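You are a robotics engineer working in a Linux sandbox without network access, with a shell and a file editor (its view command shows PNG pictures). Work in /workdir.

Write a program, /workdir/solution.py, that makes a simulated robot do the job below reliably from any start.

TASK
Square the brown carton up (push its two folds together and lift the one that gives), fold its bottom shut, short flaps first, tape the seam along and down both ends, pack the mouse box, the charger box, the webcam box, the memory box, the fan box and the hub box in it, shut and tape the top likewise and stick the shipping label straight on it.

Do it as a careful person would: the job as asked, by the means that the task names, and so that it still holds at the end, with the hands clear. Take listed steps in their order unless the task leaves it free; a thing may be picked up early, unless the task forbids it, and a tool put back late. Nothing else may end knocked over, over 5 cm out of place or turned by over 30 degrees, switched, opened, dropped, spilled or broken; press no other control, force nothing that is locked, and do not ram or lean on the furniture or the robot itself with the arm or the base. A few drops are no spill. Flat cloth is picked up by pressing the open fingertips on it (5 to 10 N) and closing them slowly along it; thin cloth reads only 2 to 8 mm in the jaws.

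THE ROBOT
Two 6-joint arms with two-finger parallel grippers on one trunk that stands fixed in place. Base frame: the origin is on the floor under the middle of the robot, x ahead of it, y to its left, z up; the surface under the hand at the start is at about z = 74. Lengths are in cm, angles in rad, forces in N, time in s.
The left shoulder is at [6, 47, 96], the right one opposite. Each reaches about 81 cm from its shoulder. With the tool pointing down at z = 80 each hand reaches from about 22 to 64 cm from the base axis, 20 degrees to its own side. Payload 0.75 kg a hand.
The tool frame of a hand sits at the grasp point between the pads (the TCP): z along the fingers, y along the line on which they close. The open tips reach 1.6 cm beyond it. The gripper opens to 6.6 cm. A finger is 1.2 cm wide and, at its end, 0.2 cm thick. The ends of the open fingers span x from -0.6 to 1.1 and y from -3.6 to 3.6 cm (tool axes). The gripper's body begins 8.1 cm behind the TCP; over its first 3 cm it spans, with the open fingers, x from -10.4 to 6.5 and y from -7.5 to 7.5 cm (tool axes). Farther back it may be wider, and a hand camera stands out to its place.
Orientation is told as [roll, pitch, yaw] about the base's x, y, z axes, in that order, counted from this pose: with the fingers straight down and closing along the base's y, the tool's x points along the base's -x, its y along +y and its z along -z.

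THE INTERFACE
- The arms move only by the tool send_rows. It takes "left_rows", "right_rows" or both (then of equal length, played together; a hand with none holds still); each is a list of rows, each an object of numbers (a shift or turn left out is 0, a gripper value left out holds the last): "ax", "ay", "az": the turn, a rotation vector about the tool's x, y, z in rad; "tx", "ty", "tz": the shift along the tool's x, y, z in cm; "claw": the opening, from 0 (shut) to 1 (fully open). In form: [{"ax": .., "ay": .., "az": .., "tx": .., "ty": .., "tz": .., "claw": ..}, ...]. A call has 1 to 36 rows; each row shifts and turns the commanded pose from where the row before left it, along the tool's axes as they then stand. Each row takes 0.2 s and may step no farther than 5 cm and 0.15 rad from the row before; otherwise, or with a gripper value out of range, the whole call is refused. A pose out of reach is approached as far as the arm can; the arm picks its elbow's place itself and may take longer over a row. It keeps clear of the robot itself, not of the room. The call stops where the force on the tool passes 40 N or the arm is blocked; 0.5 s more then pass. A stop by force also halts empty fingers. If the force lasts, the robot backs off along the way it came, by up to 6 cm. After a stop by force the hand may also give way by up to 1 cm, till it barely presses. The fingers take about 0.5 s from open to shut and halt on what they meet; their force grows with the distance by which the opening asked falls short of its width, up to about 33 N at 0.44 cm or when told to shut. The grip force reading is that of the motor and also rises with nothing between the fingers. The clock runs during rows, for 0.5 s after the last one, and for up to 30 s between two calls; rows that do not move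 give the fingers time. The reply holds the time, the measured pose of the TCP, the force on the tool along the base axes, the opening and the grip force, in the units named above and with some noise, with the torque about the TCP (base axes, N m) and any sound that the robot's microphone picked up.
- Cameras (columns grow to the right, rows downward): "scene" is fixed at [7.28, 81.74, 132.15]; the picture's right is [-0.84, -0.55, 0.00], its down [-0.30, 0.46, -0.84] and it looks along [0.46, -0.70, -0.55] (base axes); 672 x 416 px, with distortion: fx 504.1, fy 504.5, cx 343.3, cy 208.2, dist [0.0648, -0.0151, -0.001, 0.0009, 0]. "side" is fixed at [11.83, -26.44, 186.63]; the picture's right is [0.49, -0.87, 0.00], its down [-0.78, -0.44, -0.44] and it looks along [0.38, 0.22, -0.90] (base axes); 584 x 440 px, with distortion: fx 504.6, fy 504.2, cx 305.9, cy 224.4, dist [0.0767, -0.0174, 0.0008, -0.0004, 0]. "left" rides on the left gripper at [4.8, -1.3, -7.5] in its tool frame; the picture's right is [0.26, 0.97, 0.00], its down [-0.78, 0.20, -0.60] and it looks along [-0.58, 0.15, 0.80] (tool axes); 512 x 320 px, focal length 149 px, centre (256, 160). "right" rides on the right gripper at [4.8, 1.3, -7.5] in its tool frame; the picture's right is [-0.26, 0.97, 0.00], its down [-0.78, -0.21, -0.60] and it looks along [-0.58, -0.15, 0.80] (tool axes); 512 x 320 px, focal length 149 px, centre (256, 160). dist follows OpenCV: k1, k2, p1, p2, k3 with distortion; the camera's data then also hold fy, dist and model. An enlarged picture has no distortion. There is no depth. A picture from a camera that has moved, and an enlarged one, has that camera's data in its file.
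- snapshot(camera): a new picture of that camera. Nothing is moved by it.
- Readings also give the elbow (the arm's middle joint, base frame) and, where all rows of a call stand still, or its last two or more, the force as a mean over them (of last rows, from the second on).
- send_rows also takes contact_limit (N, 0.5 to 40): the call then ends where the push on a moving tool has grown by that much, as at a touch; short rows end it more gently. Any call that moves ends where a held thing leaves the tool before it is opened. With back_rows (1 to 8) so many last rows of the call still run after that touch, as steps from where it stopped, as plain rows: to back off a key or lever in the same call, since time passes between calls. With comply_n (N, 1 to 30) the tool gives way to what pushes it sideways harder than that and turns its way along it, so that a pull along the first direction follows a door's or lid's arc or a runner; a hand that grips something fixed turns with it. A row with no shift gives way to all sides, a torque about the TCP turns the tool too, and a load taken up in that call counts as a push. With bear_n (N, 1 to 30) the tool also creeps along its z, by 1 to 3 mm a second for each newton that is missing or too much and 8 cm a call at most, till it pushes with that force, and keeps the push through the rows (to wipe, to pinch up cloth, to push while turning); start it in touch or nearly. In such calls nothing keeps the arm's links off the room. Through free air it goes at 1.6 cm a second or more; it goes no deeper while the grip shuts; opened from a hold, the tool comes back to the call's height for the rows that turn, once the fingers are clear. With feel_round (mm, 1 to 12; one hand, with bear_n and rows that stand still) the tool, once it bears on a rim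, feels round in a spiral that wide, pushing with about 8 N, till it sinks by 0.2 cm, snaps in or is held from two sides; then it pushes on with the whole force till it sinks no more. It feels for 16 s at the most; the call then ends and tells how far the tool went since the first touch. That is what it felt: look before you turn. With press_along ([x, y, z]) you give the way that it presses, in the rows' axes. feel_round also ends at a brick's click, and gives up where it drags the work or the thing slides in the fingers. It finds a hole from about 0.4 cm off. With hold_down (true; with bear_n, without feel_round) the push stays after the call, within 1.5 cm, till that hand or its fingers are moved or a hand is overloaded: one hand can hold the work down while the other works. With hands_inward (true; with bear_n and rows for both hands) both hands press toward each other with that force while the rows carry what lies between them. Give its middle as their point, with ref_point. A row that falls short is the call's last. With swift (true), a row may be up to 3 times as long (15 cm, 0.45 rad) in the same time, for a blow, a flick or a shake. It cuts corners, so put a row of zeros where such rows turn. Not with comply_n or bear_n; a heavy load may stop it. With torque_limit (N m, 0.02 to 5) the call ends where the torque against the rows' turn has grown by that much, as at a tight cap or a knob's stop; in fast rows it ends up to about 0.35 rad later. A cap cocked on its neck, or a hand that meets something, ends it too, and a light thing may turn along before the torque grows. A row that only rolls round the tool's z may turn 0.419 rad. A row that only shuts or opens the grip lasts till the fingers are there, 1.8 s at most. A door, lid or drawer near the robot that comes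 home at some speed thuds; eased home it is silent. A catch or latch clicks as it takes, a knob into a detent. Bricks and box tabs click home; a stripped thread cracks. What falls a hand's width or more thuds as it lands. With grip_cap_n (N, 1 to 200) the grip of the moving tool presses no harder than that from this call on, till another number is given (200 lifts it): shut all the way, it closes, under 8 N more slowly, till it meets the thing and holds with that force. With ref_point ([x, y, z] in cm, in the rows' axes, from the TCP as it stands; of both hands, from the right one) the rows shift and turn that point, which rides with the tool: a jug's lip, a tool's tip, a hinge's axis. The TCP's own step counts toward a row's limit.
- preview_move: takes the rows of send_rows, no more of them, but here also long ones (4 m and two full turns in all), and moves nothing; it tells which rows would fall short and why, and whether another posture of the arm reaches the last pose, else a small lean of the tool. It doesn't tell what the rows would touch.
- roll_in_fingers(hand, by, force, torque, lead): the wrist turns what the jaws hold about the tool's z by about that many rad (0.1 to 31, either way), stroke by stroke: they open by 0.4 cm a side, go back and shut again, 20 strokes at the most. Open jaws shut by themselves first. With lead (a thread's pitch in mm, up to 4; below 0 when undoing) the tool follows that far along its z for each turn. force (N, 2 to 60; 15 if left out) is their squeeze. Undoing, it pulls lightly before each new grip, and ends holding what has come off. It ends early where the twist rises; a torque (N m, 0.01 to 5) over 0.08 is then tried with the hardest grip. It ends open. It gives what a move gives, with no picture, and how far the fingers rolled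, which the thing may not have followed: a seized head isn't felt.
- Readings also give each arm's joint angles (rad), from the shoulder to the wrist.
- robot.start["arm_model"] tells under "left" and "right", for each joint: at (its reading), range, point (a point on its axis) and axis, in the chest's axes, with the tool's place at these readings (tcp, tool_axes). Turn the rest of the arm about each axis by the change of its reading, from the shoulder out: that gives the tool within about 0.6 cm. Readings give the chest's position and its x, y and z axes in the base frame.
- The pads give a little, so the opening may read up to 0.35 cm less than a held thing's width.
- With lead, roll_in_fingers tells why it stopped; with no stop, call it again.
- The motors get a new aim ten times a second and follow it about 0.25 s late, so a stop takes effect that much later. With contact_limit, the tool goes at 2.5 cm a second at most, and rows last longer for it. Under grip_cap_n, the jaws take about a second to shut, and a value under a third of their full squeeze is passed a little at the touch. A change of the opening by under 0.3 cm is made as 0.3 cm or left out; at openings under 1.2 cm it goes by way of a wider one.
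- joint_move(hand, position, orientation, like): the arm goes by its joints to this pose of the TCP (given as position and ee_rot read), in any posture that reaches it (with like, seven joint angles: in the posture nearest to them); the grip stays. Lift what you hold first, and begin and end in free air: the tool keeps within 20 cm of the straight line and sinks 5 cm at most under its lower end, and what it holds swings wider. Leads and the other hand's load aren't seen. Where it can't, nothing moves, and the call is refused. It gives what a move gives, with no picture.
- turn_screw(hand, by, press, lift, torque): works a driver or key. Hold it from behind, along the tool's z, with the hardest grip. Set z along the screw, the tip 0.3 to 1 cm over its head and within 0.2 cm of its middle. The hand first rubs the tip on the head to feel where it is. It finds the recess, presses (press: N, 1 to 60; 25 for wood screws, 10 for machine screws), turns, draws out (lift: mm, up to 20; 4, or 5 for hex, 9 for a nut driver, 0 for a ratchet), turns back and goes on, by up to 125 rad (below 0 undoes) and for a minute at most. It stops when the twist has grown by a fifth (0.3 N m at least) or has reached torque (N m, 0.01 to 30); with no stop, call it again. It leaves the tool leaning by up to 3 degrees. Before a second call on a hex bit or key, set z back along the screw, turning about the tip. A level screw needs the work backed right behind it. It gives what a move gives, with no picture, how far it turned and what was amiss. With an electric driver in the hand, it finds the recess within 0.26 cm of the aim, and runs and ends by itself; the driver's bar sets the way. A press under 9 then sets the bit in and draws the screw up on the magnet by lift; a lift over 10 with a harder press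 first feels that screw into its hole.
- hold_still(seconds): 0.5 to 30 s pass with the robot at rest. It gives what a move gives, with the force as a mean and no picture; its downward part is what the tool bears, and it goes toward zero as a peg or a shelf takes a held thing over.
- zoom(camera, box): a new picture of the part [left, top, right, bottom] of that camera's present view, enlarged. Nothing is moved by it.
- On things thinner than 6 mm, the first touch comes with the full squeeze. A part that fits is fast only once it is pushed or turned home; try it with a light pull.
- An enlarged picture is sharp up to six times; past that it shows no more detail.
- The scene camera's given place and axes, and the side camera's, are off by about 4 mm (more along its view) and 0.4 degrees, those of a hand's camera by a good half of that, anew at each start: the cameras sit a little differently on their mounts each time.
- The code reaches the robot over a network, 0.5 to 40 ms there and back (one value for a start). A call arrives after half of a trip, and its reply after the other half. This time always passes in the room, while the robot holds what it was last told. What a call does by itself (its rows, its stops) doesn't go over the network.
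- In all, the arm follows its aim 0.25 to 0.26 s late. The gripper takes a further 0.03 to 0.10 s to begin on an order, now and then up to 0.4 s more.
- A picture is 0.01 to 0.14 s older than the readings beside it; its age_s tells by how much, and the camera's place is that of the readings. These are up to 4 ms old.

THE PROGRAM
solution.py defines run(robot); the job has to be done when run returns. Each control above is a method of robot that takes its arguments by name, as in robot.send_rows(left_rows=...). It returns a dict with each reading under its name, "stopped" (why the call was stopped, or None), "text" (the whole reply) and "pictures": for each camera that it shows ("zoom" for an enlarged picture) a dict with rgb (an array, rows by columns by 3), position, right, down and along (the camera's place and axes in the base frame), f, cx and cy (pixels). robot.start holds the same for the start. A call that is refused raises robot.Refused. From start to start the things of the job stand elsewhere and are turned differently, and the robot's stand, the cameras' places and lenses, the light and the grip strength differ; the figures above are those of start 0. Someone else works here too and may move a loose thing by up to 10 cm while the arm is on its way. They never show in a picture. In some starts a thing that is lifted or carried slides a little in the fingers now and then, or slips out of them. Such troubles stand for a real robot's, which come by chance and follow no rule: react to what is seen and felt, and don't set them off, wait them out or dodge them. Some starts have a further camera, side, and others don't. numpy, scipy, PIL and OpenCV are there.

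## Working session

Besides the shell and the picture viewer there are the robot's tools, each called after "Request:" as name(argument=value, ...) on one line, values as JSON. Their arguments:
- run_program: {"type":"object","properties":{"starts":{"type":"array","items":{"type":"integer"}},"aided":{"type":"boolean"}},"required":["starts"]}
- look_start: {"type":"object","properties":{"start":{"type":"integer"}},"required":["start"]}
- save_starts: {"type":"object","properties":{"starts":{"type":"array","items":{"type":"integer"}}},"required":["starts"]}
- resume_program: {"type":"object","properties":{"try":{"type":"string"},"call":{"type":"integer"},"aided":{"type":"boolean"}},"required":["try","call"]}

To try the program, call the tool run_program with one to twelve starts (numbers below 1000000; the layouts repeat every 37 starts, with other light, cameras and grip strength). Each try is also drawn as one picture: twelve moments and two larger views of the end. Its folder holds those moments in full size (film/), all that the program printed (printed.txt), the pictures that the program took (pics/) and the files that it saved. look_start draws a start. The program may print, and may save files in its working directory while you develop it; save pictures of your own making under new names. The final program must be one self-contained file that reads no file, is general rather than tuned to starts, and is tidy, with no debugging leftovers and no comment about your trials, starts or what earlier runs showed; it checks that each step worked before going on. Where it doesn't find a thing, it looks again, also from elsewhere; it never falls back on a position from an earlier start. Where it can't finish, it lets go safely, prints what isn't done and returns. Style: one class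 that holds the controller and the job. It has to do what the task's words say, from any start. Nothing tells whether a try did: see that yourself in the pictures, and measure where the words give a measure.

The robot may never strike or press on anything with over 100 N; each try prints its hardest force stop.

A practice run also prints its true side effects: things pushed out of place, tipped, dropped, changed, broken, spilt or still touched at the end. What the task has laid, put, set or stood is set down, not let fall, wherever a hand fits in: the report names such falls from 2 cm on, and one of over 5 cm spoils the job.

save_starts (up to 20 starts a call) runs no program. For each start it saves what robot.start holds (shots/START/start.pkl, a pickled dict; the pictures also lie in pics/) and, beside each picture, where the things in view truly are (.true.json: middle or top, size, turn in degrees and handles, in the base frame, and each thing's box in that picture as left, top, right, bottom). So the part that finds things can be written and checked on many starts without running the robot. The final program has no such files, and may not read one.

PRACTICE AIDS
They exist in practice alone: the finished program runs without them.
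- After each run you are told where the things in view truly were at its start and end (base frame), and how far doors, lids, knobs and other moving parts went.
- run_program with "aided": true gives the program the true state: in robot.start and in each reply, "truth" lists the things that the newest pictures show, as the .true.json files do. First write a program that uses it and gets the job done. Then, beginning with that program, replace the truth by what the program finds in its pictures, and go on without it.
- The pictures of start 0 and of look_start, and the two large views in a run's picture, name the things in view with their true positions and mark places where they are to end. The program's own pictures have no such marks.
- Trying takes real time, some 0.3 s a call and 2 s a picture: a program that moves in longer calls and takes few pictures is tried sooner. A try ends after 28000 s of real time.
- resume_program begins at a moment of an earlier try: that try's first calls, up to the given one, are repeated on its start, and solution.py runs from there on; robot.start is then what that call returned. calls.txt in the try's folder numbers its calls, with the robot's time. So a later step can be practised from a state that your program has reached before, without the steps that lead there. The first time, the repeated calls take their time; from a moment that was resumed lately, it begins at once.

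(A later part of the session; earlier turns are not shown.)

Request:
run_program(starts=[10,12,14,17,18,20,21,22], aided=true)

```text
start 10: the program ran to its end; ended at 1473 s after 1046 calls; force stops 0; side effects: none; picture: runs/088_start10/film.png
truly, at the start (base frame, cm): brown carton middle [41.1, 10.6, 74.2], turned -91.0 degrees; mouse box middle [70.8, 46.6, 75.9], turned 119.0 degrees; brown carton inside top [36.6, 10.7, 82.3], turned -91.0 degrees; charger box middle [42.2, 31.9, 75.7], turned 55.0 degrees; webcam box middle [52.8, 47.9, 76.3], turned -32.0 degrees; memory box middle [36.9, 43.9, 75.0], turned -102.0 degrees; fan box middle [61.3, 27.3, 75.2], turned -67.0 degrees; hub box middle [70.7, 33.9, 75.2], turned 109.0 degrees; shipping label middle [62.4, -37.4, 81.5], turned -89.0 degrees; brown carton back bottom flap middle [31.7, -5.3, 75.1], turned to 0.0 degrees (shut 90.0, open 0.0); brown carton back wall middle [40.9, -5.4, 75.1], turned to 178.0 degrees (shut 90.0, open 0.0); brown carton front bottom flap middle [31.9, 10.7, 74.2], turned to 0.0 degrees (shut 90.0, open 0.0); brown carton left bottom flap middle [32.4, 13.7, 74.8], turned to 0.0 degrees (shut 90.0, open 0.0); brown carton left wall middle [41.1, 13.6, 74.8], turned to 2.0 degrees (shut 90.0, open 0.0); brown carton back top flap middle [50.0, -5.5, 75.1], turned to 0.0 degrees (shut 90.0, open 0.0); brown carton front top flap middle [50.2, 10.5, 74.2], turned to 0.0 degrees (shut 90.0, open 0.0)
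truly, at the end (base frame, cm): brown carton middle [35.8, -10.0, 79.2], turned 175.0 degrees; mouse box middle [36.2, -4.4, 76.2], turned 176.0 degrees; brown carton inside top [36.6, -1.8, 74.8], turned 175.0 degrees; charger box middle [36.1, -4.2, 79.8], turned 174.0 degrees; webcam box middle [36.9, 3.1, 77.0], turned 89.0 degrees; memory box middle [30.1, -3.1, 75.7], turned 178.0 degrees; fan box middle [42.8, -6.6, 75.9], turned -8.0 degrees; hub box middle [42.7, 0.6, 75.9], turned 172.0 degrees; shipping label middle [62.4, -37.4, 81.5], turned -89.0 degrees
truly, parts that move: brown carton back bottom flap turns from 90 (shut) to 0 (open) degrees: 0 at the start, -3.2 to 90.3 on the way, 90 at the end; brown carton back wall turns from 90 (shut) to 0 (open) degrees: 178 at the start, 45 to 178 on the way, 90.9 at the end; brown carton front bottom flap turns from 90 (shut) to 0 (open) degrees: 0 at the start, -0.5 to 90.3 on the way, 90 at the end; brown carton left bottom flap turns from 90 (shut) to 0 (open) degrees: 0 at the start, 0 to 143.8 on the way, 89.7 at the end; brown carton left wall turns from 90 (shut) to 0 (open) degrees: 2 at the start, 2 to 135 on the way, 89.1 at the end; brown carton back top flap turns from 90 (shut) to 0 (open) degrees: 0 at the start, -150.2 to 90.3 on the way, 90.3 at the end; brown carton front top flap turns from 90 (shut) to 0 (open) degrees: 0 at the start, -151.2 to 90.3 on the way, 90.2 at the end; brown carton left top flap turns from 90 (shut) to 0 (open) degrees: 0 at the start, 0 to 146.1 on the way, 90 at the end
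Trouble: the mouse box does not go down into the carton
Trouble: the tape does not run all along the seam and down both ends
Trouble: the tape does not run all along the seam and down both ends
Trouble: the tape does not run all along the seam and down both ends
Trouble: a pose is out of reach
Not done: shut and tape the top; peel the label off; lay it on the carton; press it down; take the hands away

start 12: the program ran to its end; ended at 1452 s after 1026 calls; force stops 0; side effects: none; picture: runs/088_start12/film.png
truly, at the start (base frame, cm): brown carton middle [42.7, 14.2, 74.2], turned -79.0 degrees; mouse box middle [45.2, 34.8, 75.9], turned -5.0 degrees; brown carton inside top [38.3, 13.4, 82.3], turned -79.0 degrees; charger box middle [37.0, 39.4, 75.7], turned 168.0 degrees; webcam box middle [60.9, 26.9, 76.3], turned 173.0 degrees; memory box middle [56.4, 44.4, 75.0], turned 91.0 degrees; fan box middle [64.3, 8.5, 75.2], turned 72.0 degrees; hub box middle [50.3, 56.2, 75.2], turned 157.0 degrees; shipping label middle [57.4, -37.9, 81.5], turned -97.0 degrees; brown carton back bottom flap middle [36.8, -3.2, 75.1], turned to 0.0 degrees (shut 90.0, open 0.0); brown carton front bottom flap middle [33.7, 12.5, 74.2], turned to 0.0 degrees (shut 90.0, open 0.0); brown carton left bottom flap middle [33.6, 15.5, 74.8], turned to 0.0 degrees (shut 90.0, open 0.0); brown carton back wall middle [45.8, -1.5, 75.1], turned to 178.0 degrees (shut 90.0, open 0.0); brown carton left wall middle [42.1, 17.2, 74.8], turned to 2.0 degrees (shut 90.0, open 0.0); brown carton back top flap middle [54.7, 0.3, 75.1], turned to 0.0 degrees (shut 90.0, open 0.0); brown carton front top flap middle [51.7, 16.0, 74.2], turned to 0.0 degrees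 (shut 90.0, open 0.0)
truly, at the end (base frame, cm): brown carton middle [35.6, -10.9, 79.2], turned 174.0 degrees; mouse box middle [36.1, -5.7, 76.2], turned 175.0 degrees; charger box middle [36.2, -5.1, 79.8], turned -6.0 degrees; webcam box middle [37.0, 2.6, 77.0], turned 84.0 degrees; memory box middle [30.1, -3.7, 75.7], turned -8.0 degrees; fan box middle [42.7, -7.2, 75.9], turned 86.0 degrees; hub box middle [42.5, 0.1, 75.9], turned 172.0 degrees; shipping label middle [57.4, -37.9, 81.5], turned -97.0 degrees
truly, parts that move: brown carton back bottom flap turns from 90 (shut) to 0 (open) degrees: 0 at the start, -3.1 to 90.3 on the way, 90 at the end; brown carton front bottom flap turns from 90 (shut) to 0 (open) degrees: 0 at the start, -0.8 to 90.3 on the way, 90 at the end; brown carton left bottom flap turns from 90 (shut) to 0 (open) degrees: 0 at the start, 0 to 141.9 on the way, 89.7 at the end; brown carton back wall turns from 90 (shut) to 0 (open) degrees: 178 at the start, 45 to 178 on the way, 90.8 at the end; brown carton left wall turns from 90 (shut) to 0 (open) degrees: 2 at the start, 2 to 98.2 on the way, 89.2 at the end; brown carton back top flap turns from 90 (shut) to 0 (open) degrees: 0 at the start, -151 to 90.3 on the way, 90.3 at the end; brown carton front top flap turns from 90 (shut) to 0 (open) degrees: 0 at the start, -151.1 to 90.3 on the way, 90.2 at the end; brown carton left top flap turns from 90 (shut) to 0 (open) degrees: 0 at the start, 0 to 143.9 on the way, 90 at the end
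Trouble: the mouse box does not go down into the carton
Trouble: the tape does not run all along the seam and down both ends
Trouble: the tape does not run all along the seam and down both ends
Trouble: a pose is out of reach
Trouble: a pose is out of reach
Not done: shut and tape the top; peel the label off; lay it on the carton; press it down; take the hands away

start 14: the program ran to its end; ended at 1610 s after 868 calls; force stops 0; side effects: none; picture: runs/088_start14/film.png
truly, at the start (base frame, cm): brown carton middle [47.0, 4.5, 74.2], turned -83.0 degrees; mouse box middle [38.3, 47.8, 75.9], turned 64.0 degrees; brown carton inside top [42.6, 4.0, 82.3], turned -83.0 degrees; charger box middle [60.6, 35.9, 75.7], turned -113.0 degrees; webcam box middle [57.0, 26.3, 76.3], turned -121.0 degrees; memory box middle [46.4, 36.6, 75.0], turned 88.0 degrees; fan box middle [43.7, 20.8, 75.2], turned -85.0 degrees; hub box middle [35.7, 27.0, 75.2], turned -25.0 degrees; shipping label middle [59.3, -50.2, 81.5], turned -117.0 degrees; brown carton back bottom flap middle [39.8, -12.5, 75.1], turned to 0.0 degrees (shut 90.0, open 0.0); brown carton front bottom flap middle [37.9, 3.4, 74.2], turned to 0.0 degrees (shut 90.0, open 0.0); brown carton left bottom flap middle [38.0, 6.5, 74.8], turned to 0.0 degrees (shut 90.0, open 0.0); brown carton back wall middle [48.8, -11.4, 75.1], turned to 178.0 degrees (shut 90.0, open 0.0); brown carton left wall middle [46.7, 7.5, 74.8], turned to 2.0 degrees (shut 90.0, open 0.0); brown carton left top flap middle [55.4, 8.4, 74.8], turned to 0.0 degrees (shut 90.0, open 0.0); brown carton back top flap middle [57.9, -10.4, 75.1], turned to 0.0 degrees (shut 90.0, open 0.0)
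truly, at the end (base frame, cm): brown carton middle [45.9, 13.5, 74.2], turned -99.0 degrees; mouse box middle [38.3, 47.8, 75.9], turned 64.0 degrees; brown carton inside top [41.5, 14.2, 82.4], turned -99.0 degrees; charger box middle [60.6, 35.9, 75.7], turned -113.0 degrees; webcam box middle [50.8, 46.5, 76.3], turned 31.0 degrees; memory box middle [46.4, 36.6, 75.0], turned 88.0 degrees; fan box middle [57.8, 54.2, 75.2], turned 30.0 degrees; hub box middle [47.6, 54.2, 75.2], turned -60.0 degrees; shipping label middle [59.3, -50.2, 81.5], turned -117.0 degrees; brown carton left bottom flap middle [39.1, 26.2, 82.4], turned to 0.0 degrees (shut 90.0, open 0.0); red tape gun middle [43.4, -31.5, 76.9], turned -7.0 degrees; brown carton back bottom flap middle [37.0, 15.6, 90.5], turned to 0.0 degrees (shut 90.0, open 0.0); brown carton left wall middle [47.7, 24.8, 82.4], turned to 92.1 degrees (shut 90.0, open 0.0); label feeder middle [61.6, -51.4, 77.7], turned -117.0 degrees
truly, parts that move: brown carton back bottom flap turns from 90 (shut) to 0 (open) degrees: 0 at the start, 0 to 0 on the way, 0 at the end; brown carton front bottom flap turns from 90 (shut) to 0 (open) degrees: 0 at the start, -0.6 to 0.3 on the way, -0 at the end; brown carton left bottom flap turns from 90 (shut) to 0 (open) degrees: 0 at the start, 0 to 0.4 on the way, 0 at the end; brown carton back wall turns from 90 (shut) to 0 (open) degrees: 178 at the start, 45 to 178 on the way, 87.9 at the end; brown carton left wall turns from 90 (shut) to 0 (open) degrees: 2 at the start, 2 to 135 on the way, 92.1 at the end; brown carton left top flap turns from 90 (shut) to 0 (open) degrees: 0 at the start, 0 to 0 on the way, 0 at the end; brown carton back top flap turns from 90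 (shut) to 0 (open) degrees: 0 at the start, 0 to 0 on the way, 0 at the end; brown carton front top flap turns from 90 (shut) to 0 (open) degrees: 0 at the start, 0 to 0.2 on the way, 0.2 at the end
Trouble: the carton is not to be seen
Trouble: the carton is not to be seen
Trouble: the carton is not to be seen
Trouble: the carton is not to be seen
Not done: stand it up; fold the short bottom flaps; shut and tape the bottom; turn the carton over; spread its long flaps; pack the hub box; pack the fan box; pack the memory box; pack the webcam box; pack the mouse box; pack the charger box; fold the short top flaps; push the carton to the tape gun; shut and tape the top; peel the label off; lay it on the carton; press it down; take the hands away

start 17: the program ran to its end; ended at 1124 s after 790 calls; force stops 0; side effects: none; picture: runs/088_start17/film.png
truly, at the start (base frame, cm): brown carton middle [38.0, 1.4, 74.2], turned -70.0 degrees; mouse box middle [41.7, 23.3, 75.9], turned 121.0 degrees; brown carton inside top [33.8, -0.1, 82.3], turned -70.0 degrees; charger box middle [51.3, 36.1, 75.7], turned -39.0 degrees; webcam box middle [57.0, 5.4, 76.3], turned -175.0 degrees; memory box middle [59.5, 19.9, 75.0], turned -35.0 degrees; fan box middle [73.7, 28.0, 75.2], turned 95.0 degrees; hub box middle [61.5, 42.3, 75.2], turned -169.0 degrees; shipping label middle [57.7, -50.2, 81.5], turned -95.0 degrees; brown carton front bottom flap middle [29.4, -1.6, 74.2], turned to 0.0 degrees (shut 90.0, open 0.0); brown carton left bottom flap middle [28.8, 1.3, 74.8], turned to 0.0 degrees (shut 90.0, open 0.0); brown carton back bottom flap middle [34.8, -16.7, 75.1], turned to 0.0 degrees (shut 90.0, open 0.0); brown carton left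 wall middle [37.0, 4.3, 74.8], turned to 2.0 degrees (shut 90.0, open 0.0); brown carton right bottom flap middle [36.2, -19.4, 74.5], turned to -0.0 degrees (shut 90.0, open 0.0); brown carton back wall middle [43.4, -13.6, 75.1], turned to 178.0 degrees (shut 90.0, open 0.0); brown carton right wall middle [44.5, -16.5, 74.5], turned to 2.0 degrees (shut 90.0, open 0.0)
truly, at the end (base frame, cm): brown carton middle [39.1, -13.3, 79.2], turned 180.0 degrees; mouse box middle [39.0, -7.1, 76.2], turned -179.0 degrees; brown carton inside top [39.2, -5.1, 74.8], turned 180.0 degrees; charger box middle [39.4, -8.0, 79.8], turned -1.0 degrees; webcam box middle [39.4, 0.3, 76.8], turned 90.0 degrees; memory box middle [32.7, -6.6, 75.7], turned 4.0 degrees; fan box middle [46.2, -9.0, 75.9], turned -90.0 degrees; hub box middle [44.9, -1.9, 75.9], turned -2.0 degrees; shipping label middle [39.4, -9.0, 84.5], turned -90.0 degrees; red tape gun middle [44.5, -33.6, 76.9], turned 3.0 degrees; label feeder middle [60.3, -50.4, 77.7], turned -95.0 degrees
truly, parts that move: brown carton front bottom flap turns from 90 (shut) to 0 (open) degrees: 0 at the start, -1.6 to 90.3 on the way, 90 at the end; brown carton left bottom flap turns from 90 (shut) to 0 (open) degrees: 0 at the start, 0 to 142.2 on the way, 89.7 at the end; brown carton back bottom flap turns from 90 (shut) to 0 (open) degrees: 0 at the start, -2.6 to 90.3 on the way, 90 at the end; brown carton left wall turns from 90 (shut) to 0 (open) degrees: 2 at the start, 2 to 100.1 on the way, 89.6 at the end; brown carton right bottom flap turns from 90 (shut) to 0 (open) degrees: -0 at the start, -0 to 142.6 on the way, 89.7 at the end; brown carton back wall turns from 90 (shut) to 0 (open) degrees: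 178 at the start, 45 to 178 on the way, 90.5 at the end; brown carton right wall turns from 90 (shut) to 0 (open) degrees: 2 at the start, 2 to 135 on the way, 89.5 at the end; brown carton left top flap turns from 90 (shut) to 0 (open) degrees: 0 at the start, 0 to 145.3 on the way, 89.9 at the end
Trouble: the arm stopped short (stopped in row 1 (left hand): the held thing left the tool; the commanded pose is now the measured one)

start 18: the program ran to its end; ended at 513 s after 274 calls; force stops 0; side effects: none; picture: runs/088_start18/film.png
truly, at the start (base frame, cm): brown carton middle [39.7, 4.2, 74.2], turned -82.0 degrees; mouse box middle [33.6, 25.1, 75.9], turned -134.0 degrees; brown carton inside top [35.2, 3.5, 82.3], turned -82.0 degrees; charger box middle [67.0, 28.7, 75.7], turned 20.0 degrees; webcam box middle [54.6, 21.1, 76.3], turned 82.0 degrees; memory box middle [36.2, 38.2, 75.0], turned 90.0 degrees; fan box middle [52.5, 29.7, 75.2], turned 177.0 degrees; hub box middle [44.5, 24.7, 75.2], turned 158.0 degrees; shipping label middle [54.1, -50.1, 81.5], turned -54.0 degrees; brown carton back bottom flap middle [32.8, -12.9, 75.1], turned to 0.0 degrees (shut 90.0, open 0.0); brown carton back wall middle [41.9, -11.7, 75.1], turned to 178.0 degrees (shut 90.0, open 0.0); brown carton front bottom flap middle [30.6, 2.9, 74.2], turned to 0.0 degrees (shut 90.0, open 0.0); brown carton left bottom flap middle [30.6, 5.9, 74.8], turned to 0.0 degrees (shut 90.0, open 0.0); brown carton back top flap middle [50.9, -10.4, 75.1], turned to 0.0 degrees (shut 90.0, open 0.0); brown carton left wall middle [39.2, 7.2, 74.8], turned to 2.0 degrees (shut 90.0, open 0.0); brown carton left top flap middle [47.9, 8.4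, 74.8], turned to 0.0 degrees (shut 90.0, open 0.0)
truly, at the end (base frame, cm): brown carton middle [39.7, 4.2, 74.2], turned -82.0 degrees; mouse box middle [33.6, 25.1, 75.9], turned -134.0 degrees; brown carton inside top [35.2, 3.5, 82.3], turned -82.0 degrees; charger box middle [67.0, 28.7, 75.7], turned 20.0 degrees; webcam box middle [54.6, 21.1, 76.3], turned 82.0 degrees; memory box middle [36.2, 38.2, 75.0], turned 90.0 degrees; fan box middle [52.5, 29.7, 75.2], turned 177.0 degrees; hub box middle [44.5, 24.7, 75.2], turned 158.0 degrees; shipping label middle [54.1, -50.1, 81.5], turned -54.0 degrees; label feeder middle [56.2, -48.6, 77.7], turned -54.0 degrees; red tape gun middle [43.5, -30.7, 76.9], turned 4.0 degrees
truly, parts that move: brown carton back bottom flap turns from 90 (shut) to 0 (open) degrees: 0 at the start, 0 to 0 on the way, 0 at the end; brown carton back wall turns from 90 (shut) to 0 (open) degrees: 178 at the start, 178 to 178 on the way, 178 at the end; brown carton front bottom flap turns from 90 (shut) to 0 (open) degrees: 0 at the start, 0 to 0 on the way, 0 at the end; brown carton left bottom flap turns from 90 (shut) to 0 (open) degrees: 0 at the start, 0 to 0 on the way, 0 at the end; brown carton back top flap turns from 90 (shut) to 0 (open) degrees: 0 at the start, 0 to 0 on the way, 0 at the end; brown carton left wall turns from 90 (shut) to 0 (open) degrees: 2 at the start, 2 to 2 on the way, 2 at the end; brown carton left top flap turns from 90 (shut) to 0 (open) degrees: 0 at the start, 0 to 0 on the way, 0 at the end; brown carton front top flap turns from 90 (shut) to 0 (open) degrees: 0 at the start, 0 to 0 on the way, 0 at the end
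Trouble: the feeder is not to be seen
Trouble: the feeder is not to be seen
Trouble: the feeder is not to be seen
Trouble: the feeder is not to be seen
Not done: find the things; make room; square the carton up; stand it up; fold the short bottom flaps; shut and tape the bottom; turn the carton over; spread its long flaps; pack the hub box; pack the fan box; pack the memory box; pack the webcam box; pack the mouse box; pack the charger box; fold the short top flaps; push the carton to the tape gun; shut and tape the top; peel the label off; lay it on the carton; press it down; take the hands away

start 20: the program ran to its end; ended at 574 s after 341 calls; force stops 3, the hardest at 46 N; side effects: none; picture: runs/088_start20/film.png
truly, at the start (base frame, cm): brown carton middle [44.6, 18.7, 74.2], turned -95.0 degrees; mouse box middle [31.9, 41.3, 75.9], turned -144.0 degrees; brown carton inside top [40.2, 19.1, 82.3], turned -95.0 degrees; charger box middle [34.3, 55.1, 75.7], turned -114.0 degrees; webcam box middle [65.0, 35.7, 76.3], turned 151.0 degrees; memory box middle [52.9, 51.4, 75.0], turned -70.0 degrees; fan box middle [48.2, 37.6, 75.2], turned 77.0 degrees; hub box middle [63.6, 14.7, 75.2], turned -59.0 degrees; shipping label middle [47.0, -41.0, 81.5], turned -63.0 degrees; brown carton back bottom flap middle [34.1, 3.6, 75.1], turned to 0.0 degrees (shut 90.0, open 0.0); brown carton back wall middle [43.2, 2.8, 75.1], turned to 178.0 degrees (shut 90.0, open 0.0); brown carton front bottom flap middle [35.5, 19.5, 74.2], turned to 0.0 degrees (shut 90.0, open 0.0); brown carton left bottom flap middle [36.2, 22.5, 74.8], turned to 0.0 degrees (shut 90.0, open 0.0); brown carton back top flap middle [52.3, 2.0, 75.1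], turned to 0.0 degrees (shut 90.0, open 0.0); brown carton left wall middle [44.9, 21.7, 74.8], turned to 2.0 degrees (shut 90.0, open 0.0); brown carton front top flap middle [53.7, 17.9, 74.2], turned to 0.0 degrees (shut 90.0, open 0.0)
truly, at the end (base frame, cm): brown carton middle [39.7, 4.2, 87.1], turned -8.0 degrees; mouse box middle [38.3, 64.4, 75.9], turned -30.0 degrees; brown carton inside top [40.8, 12.3, 91.6], turned -8.0 degrees; charger box middle [34.3, 55.1, 75.7], turned -114.0 degrees; webcam box middle [59.3, 66.0, 76.3], turned 60.0 degrees; memory box middle [52.9, 51.4, 75.0], turned -70.0 degrees; fan box middle [51.7, 60.1, 75.2], turned 180.0 degrees; hub box middle [44.1, 57.3, 75.2], turned -1.0 degrees; shipping label middle [47.0, -41.0, 81.5], turned -63.0 degrees; label feeder middle [49.3, -39.8, 77.7], turned -63.0 degrees; brown carton back bottom flap middle [42.2, 17.1, 94.7], turned to 52.1 degrees (shut 90.0, open 0.0); brown carton back wall middle [42.6, 20.3, 87.1], turned to 92.4 degrees (shut 90.0, open 0.0); brown carton left bottom flap middle [34.1, 13.1, 92.0], turned to 87.4 degrees (shut 90.0, open 0.0); brown carton left wall middle [30.1, 13.8, 87.1], turned to 87.6 degrees (shut 90.0, open 0.0)
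truly, parts that move: brown carton back bottom flap turns from 90 (shut) to 0 (open) degrees: 0 at the start, -3.1 to 90.2 on the way, 52.1 at the end; brown carton back wall turns from 90 (shut) to 0 (open) degrees: 178 at the start, 45 to 178 on the way, 92.4 at the end; brown carton front bottom flap turns from 90 (shut) to 0 (open) degrees: 0 at the start, -0.1 to 3.5 on the way, 3.5 at the end; brown carton left bottom flap turns from 90 (shut) to 0 (open) degrees: 0 at the start, 0 to 141.9 on the way, 87.4 at the end; brown carton back top flap turns from 90 (shut) to 0 (open) degrees: 0 at the start, -6 to 1.5 on the way, -6 at the end; brown carton left wall turns from 90 (shut) to 0 (open) degrees: 2 at the start, 2 to 97.5 on the way, 87.6 at the end; brown carton front top flap turns from 90 (shut) to 0 (open) degrees: 0 at the start, -0.7 to 2.9 on the way, -0.7 at the end; brown carton left top flap turns from 90 (shut) to 0 (open) degrees: 0 at the start, 0 to 0.5 on the way, 0.5 at the end
Trouble: the arm stopped short (stopped in row 7 (left hand): the force on the tool passed its limit at 40 N (the readings are from after the stop); the commanded pose is now the measured one)
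Trouble: the long flaps do not shut
Trouble: the arm stopped short (stopped in row 5 (left hand): the force on the tool passed its limit at 40 N (the readings are from after the stop); the commanded pose is now the measured one)
Trouble: the arm stopped short (stopped in row 5 (left hand): the force on the tool passed its limit at 46 N (the readings are from after the stop); the commanded pose is now the measured one)
Not done: shut and tape the bottom; turn the carton over; spread its long flaps; pack the hub box; pack the fan box; pack the memory box; pack the webcam box; pack the mouse box; pack the charger box; fold the short top flaps; push the carton to the tape gun; shut and tape the top; peel the label off; lay it on the carton; press it down; take the hands away

start 21: the program ran to its end; ended at 1067 s after 744 calls; force stops 0; side effects: none; picture: runs/088_start21/film.png
truly, at the start (base frame, cm): brown carton middle [41.9, 10.7, 74.2], turned -77.0 degrees; mouse box middle [39.5, 31.9, 75.9], turned -16.0 degrees; brown carton inside top [37.5, 9.7, 82.3], turned -77.0 degrees; charger box middle [38.0, 44.1, 75.7], turned -176.0 degrees; webcam box middle [62.2, 36.6, 76.3], turned -172.0 degrees; memory box middle [57.4, 47.3, 75.0], turned -39.0 degrees; fan box middle [30.2, 32.5, 75.2], turned 97.0 degrees; hub box middle [57.3, 20.4, 75.2], turned -128.0 degrees; shipping label middle [62.7, -38.5, 81.5], turned -101.0 degrees; brown carton front bottom flap middle [33.0, 8.7, 74.2], turned to 0.0 degrees (shut 90.0, open 0.0); brown carton left bottom flap middle [32.7, 11.7, 74.8], turned to 0.0 degrees (shut 90.0, open 0.0); brown carton back bottom flap middle [36.5, -6.9, 75.1], turned to 0.0 degrees (shut 90.0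, open 0.0); brown carton left wall middle [41.2, 13.7, 74.8], turned to 2.0 degrees (shut 90.0, open 0.0); brown carton back wall middle [45.4, -4.8, 75.1], turned to 178.0 degrees (shut 90.0, open 0.0); brown carton left top flap middle [49.7, 15.6, 74.8], turned to 0.0 degrees (shut 90.0, open 0.0); brown carton front top flap middle [50.8, 12.8, 74.2], turned to 0.0 degrees (shut 90.0, open 0.0)
truly, at the end (base frame, cm): brown carton middle [38.2, -12.4, 79.2], turned 179.0 degrees; mouse box middle [38.0, -6.6, 76.2], turned 1.0 degrees; brown carton inside top [38.3, -4.2, 74.8], turned 179.0 degrees; charger box middle [38.4, -6.7, 79.8], turned 0.0 degrees; webcam box middle [38.4, 0.8, 77.0], turned 90.0 degrees; memory box middle [31.6, -6.0, 75.7], turned 1.0 degrees; fan box middle [44.7, -8.0, 75.9], turned 178.0 degrees; hub box middle [43.9, -1.0, 75.9], turned 3.0 degrees; shipping label middle [38.3, -8.3, 84.5], turned -90.0 degrees
truly, parts that move: brown carton front bottom flap turns from 90 (shut) to 0 (open) degrees: 0 at the start, -0.9 to 90.3 on the way, 90 at the end; brown carton left bottom flap turns from 90 (shut) to 0 (open) degrees: 0 at the start, 0 to 143 on the way, 89.7 at the end; brown carton back bottom flap turns from 90 (shut) to 0 (open) degrees: 0 at the start, -3.4 to 90.3 on the way, 90 at the end; brown carton left wall turns from 90 (shut) to 0 (open) degrees: 2 at the start, 2 to 95 on the way, 89.3 at the end; brown carton back wall turns from 90 (shut) to 0 (open) degrees: 178 at the start, 45 to 178 on the way, 90.7 at the end; brown carton left top flap turns from 90 (shut) to 0 (open) degrees: 0 at the start, 0 to 143.5 on the way, 89.9 at the end; brown carton front top flap turns from 90 (shut) to 0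 (open) degrees: 0 at the start, -152.3 to 90.3 on the way, 90.2 at the end; brown carton back top flap turns from 90 (shut) to 0 (open) degrees: 0 at the start, -150.1 to 90.3 on the way, 90.2 at the end

start 22: the program ran to its end; ended at 1026 s after 640 calls; force stops 1, the hardest at 40 N; side effects: none; picture: runs/088_start22/film.png
truly, at the start (base frame, cm): mouse box middle [38.1, 36.1, 75.9], turned -75.0 degrees; brown carton inside top [38.5, -2.0, 82.3], turned -90.0 degrees; charger box middle [31.3, 15.4, 75.7], turned 94.0 degrees; webcam box middle [64.8, 10.8, 76.3], turned -74.0 degrees; memory box middle [55.9, 32.7, 75.0], turned -70.0 degrees; fan box middle [50.2, 18.0, 75.2], turned -156.0 degrees; hub box middle [63.0, 23.4, 75.2], turned -169.0 degrees; shipping label middle [53.5, -52.5, 81.5], turned -90.0 degrees; brown carton back bottom flap middle [33.9, -18.0, 75.1], turned to 0.0 degrees (shut 90.0, open 0.0); brown carton back wall middle [43.0, -18.0, 75.1], turned to 178.0 degrees (shut 90.0, open 0.0); brown carton front bottom flap middle [33.9, -2.0, 74.2], turned to 0.0 degrees (shut 90.0, open 0.0); brown carton right bottom flap middle [34.3, -21.0, 74.5], turned to -0.0 degrees (shut 90.0, open 0.0); brown carton left bottom flap middle [34.3, 1.0, 74.8], turned to 0.0 degrees (shut 90.0, open 0.0); brown carton right wall middle [43.0, -21.0, 74.5], turned to 2.0 degrees (shut 90.0, open 0.0); brown carton left wall middle [43.0, 1.0, 74.8], turned to 2.0 degrees (shut 90.0, open 0.0); brown carton back top flap middle [52.1, -18.0, 75.1], turned to 0.0 degrees (shut 90.0, open 0.0)
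truly, at the end (base frame, cm): brown carton middle [37.8, -2.0, 79.2], turned 180.0 degrees; mouse box middle [38.1, 36.1, 75.9], turned -75.0 degrees; brown carton inside top [37.9, 6.1, 74.8], turned 180.0 degrees; charger box middle [32.4, 51.2, 75.7], turned 90.0 degrees; webcam box middle [59.7, 42.1, 76.3], turned -90.0 degrees; memory box middle [55.9, 32.7, 75.0], turned -70.0 degrees; fan box middle [47.5, 49.6, 75.2], turned 180.0 degrees; hub box middle [53.9, 46.7, 75.2], turned -28.0 degrees; shipping label middle [53.5, -52.5, 81.5], turned -90.0 degrees; red tape gun middle [45.0, -37.2, 76.9], turned 1.0 degrees; label feeder middle [56.1, -52.5, 77.7], turned -90.0 degrees; brown carton back top flap middle [37.7, 18.4, 84.4], turned to -88.7 degrees (shut 90.0, open 0.0)
truly, parts that move: brown carton back bottom flap turns from 90 (shut) to 0 (open) degrees: 0 at the start, -2.6 to 90.3 on the way, 90.1 at the end; brown carton back wall turns from 90 (shut) to 0 (open) degrees: 178 at the start, 45 to 178 on the way, 90.7 at the end; brown carton front bottom flap turns from 90 (shut) to 0 (open) degrees: 0 at the start, -1 to 90.3 on the way, 90.1 at the end; brown carton right bottom flap turns from 90 (shut) to 0 (open) degrees: -0 at the start, -0 to 141.5 on the way, 89.9 at the end; brown carton left bottom flap turns from 90 (shut) to 0 (open) degrees: 0 at the start, 0 to 142.8 on the way, 89.9 at the end; brown carton right wall turns from 90 (shut) to 0 (open) degrees: 2 at the start, 2 to 135 on the way, 89.3 at the end; brown carton left wall turns from 90 (shut) to 0 (open) degrees: 2 at the start, 2 to 98.2 on the way, 89.3 at the end; brown carton back top flap turns from 90 (shut) to 0 (open) degrees: 0 at the start, -151.1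 to 1.4 on the way, -88.7 at the end
Trouble: the webcam box is not in the fingers
Trouble: the arm stopped short (stopped in row 9 (right hand): the force on the tool passed its limit at 40 N (the readings are from after the stop); the commanded pose is now the measured one)
Trouble: the arm stopped short (stopped in row 3 (left hand): the held thing left the tool; the commanded pose is now the measured one)
Trouble: the hub is not to be seen
Trouble: the hub is not to be seen
Trouble: the hub is not to be seen
Not done: pack the hub box; pack the fan box; pack the memory box; pack the webcam box; pack the mouse box; pack the charger box; fold the short top flaps; push the carton to the tape gun; shut and tape the top; peel the label off; lay it on the carton; press it down; take the hands away
```

```bash
cd /workdir && ls && wc -l p/*
```

```text
__pycache__
an1.py
an1b.py
an2.py
an3.py
an4.py
an5.py
build
cal.py
cal2.py
cal3.py
camerr.py
des2.py
design.py
dev.py
dry.py
dry2.py
dryall
gg.py
grasp.py
job.py
kin.py
lay.py
lays.py
lg
lib0.py
ln
log.txt
m.py
mkx.py
mont.py
off.py
ortho.py
p
pics
px
reach.py
runs
s_flap.py
s_tape.py
s_turn.py
shots
sl
sm
solution.py
st
start0
sub.py
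t1.py
t2.py
t_cal.py
t_col.py
t_sur.py
t_tab.py
tail.py
tl
tm
tr.py
tr2.py
v
x
   248 p/a_geo.py
    75 p/b_things.py
   318 p/c_see.py
   147 p/d_poses.py
   278 p/e_arms.py
   157 p/f_look.py
   737 p/g_job.py
  1960 total
```

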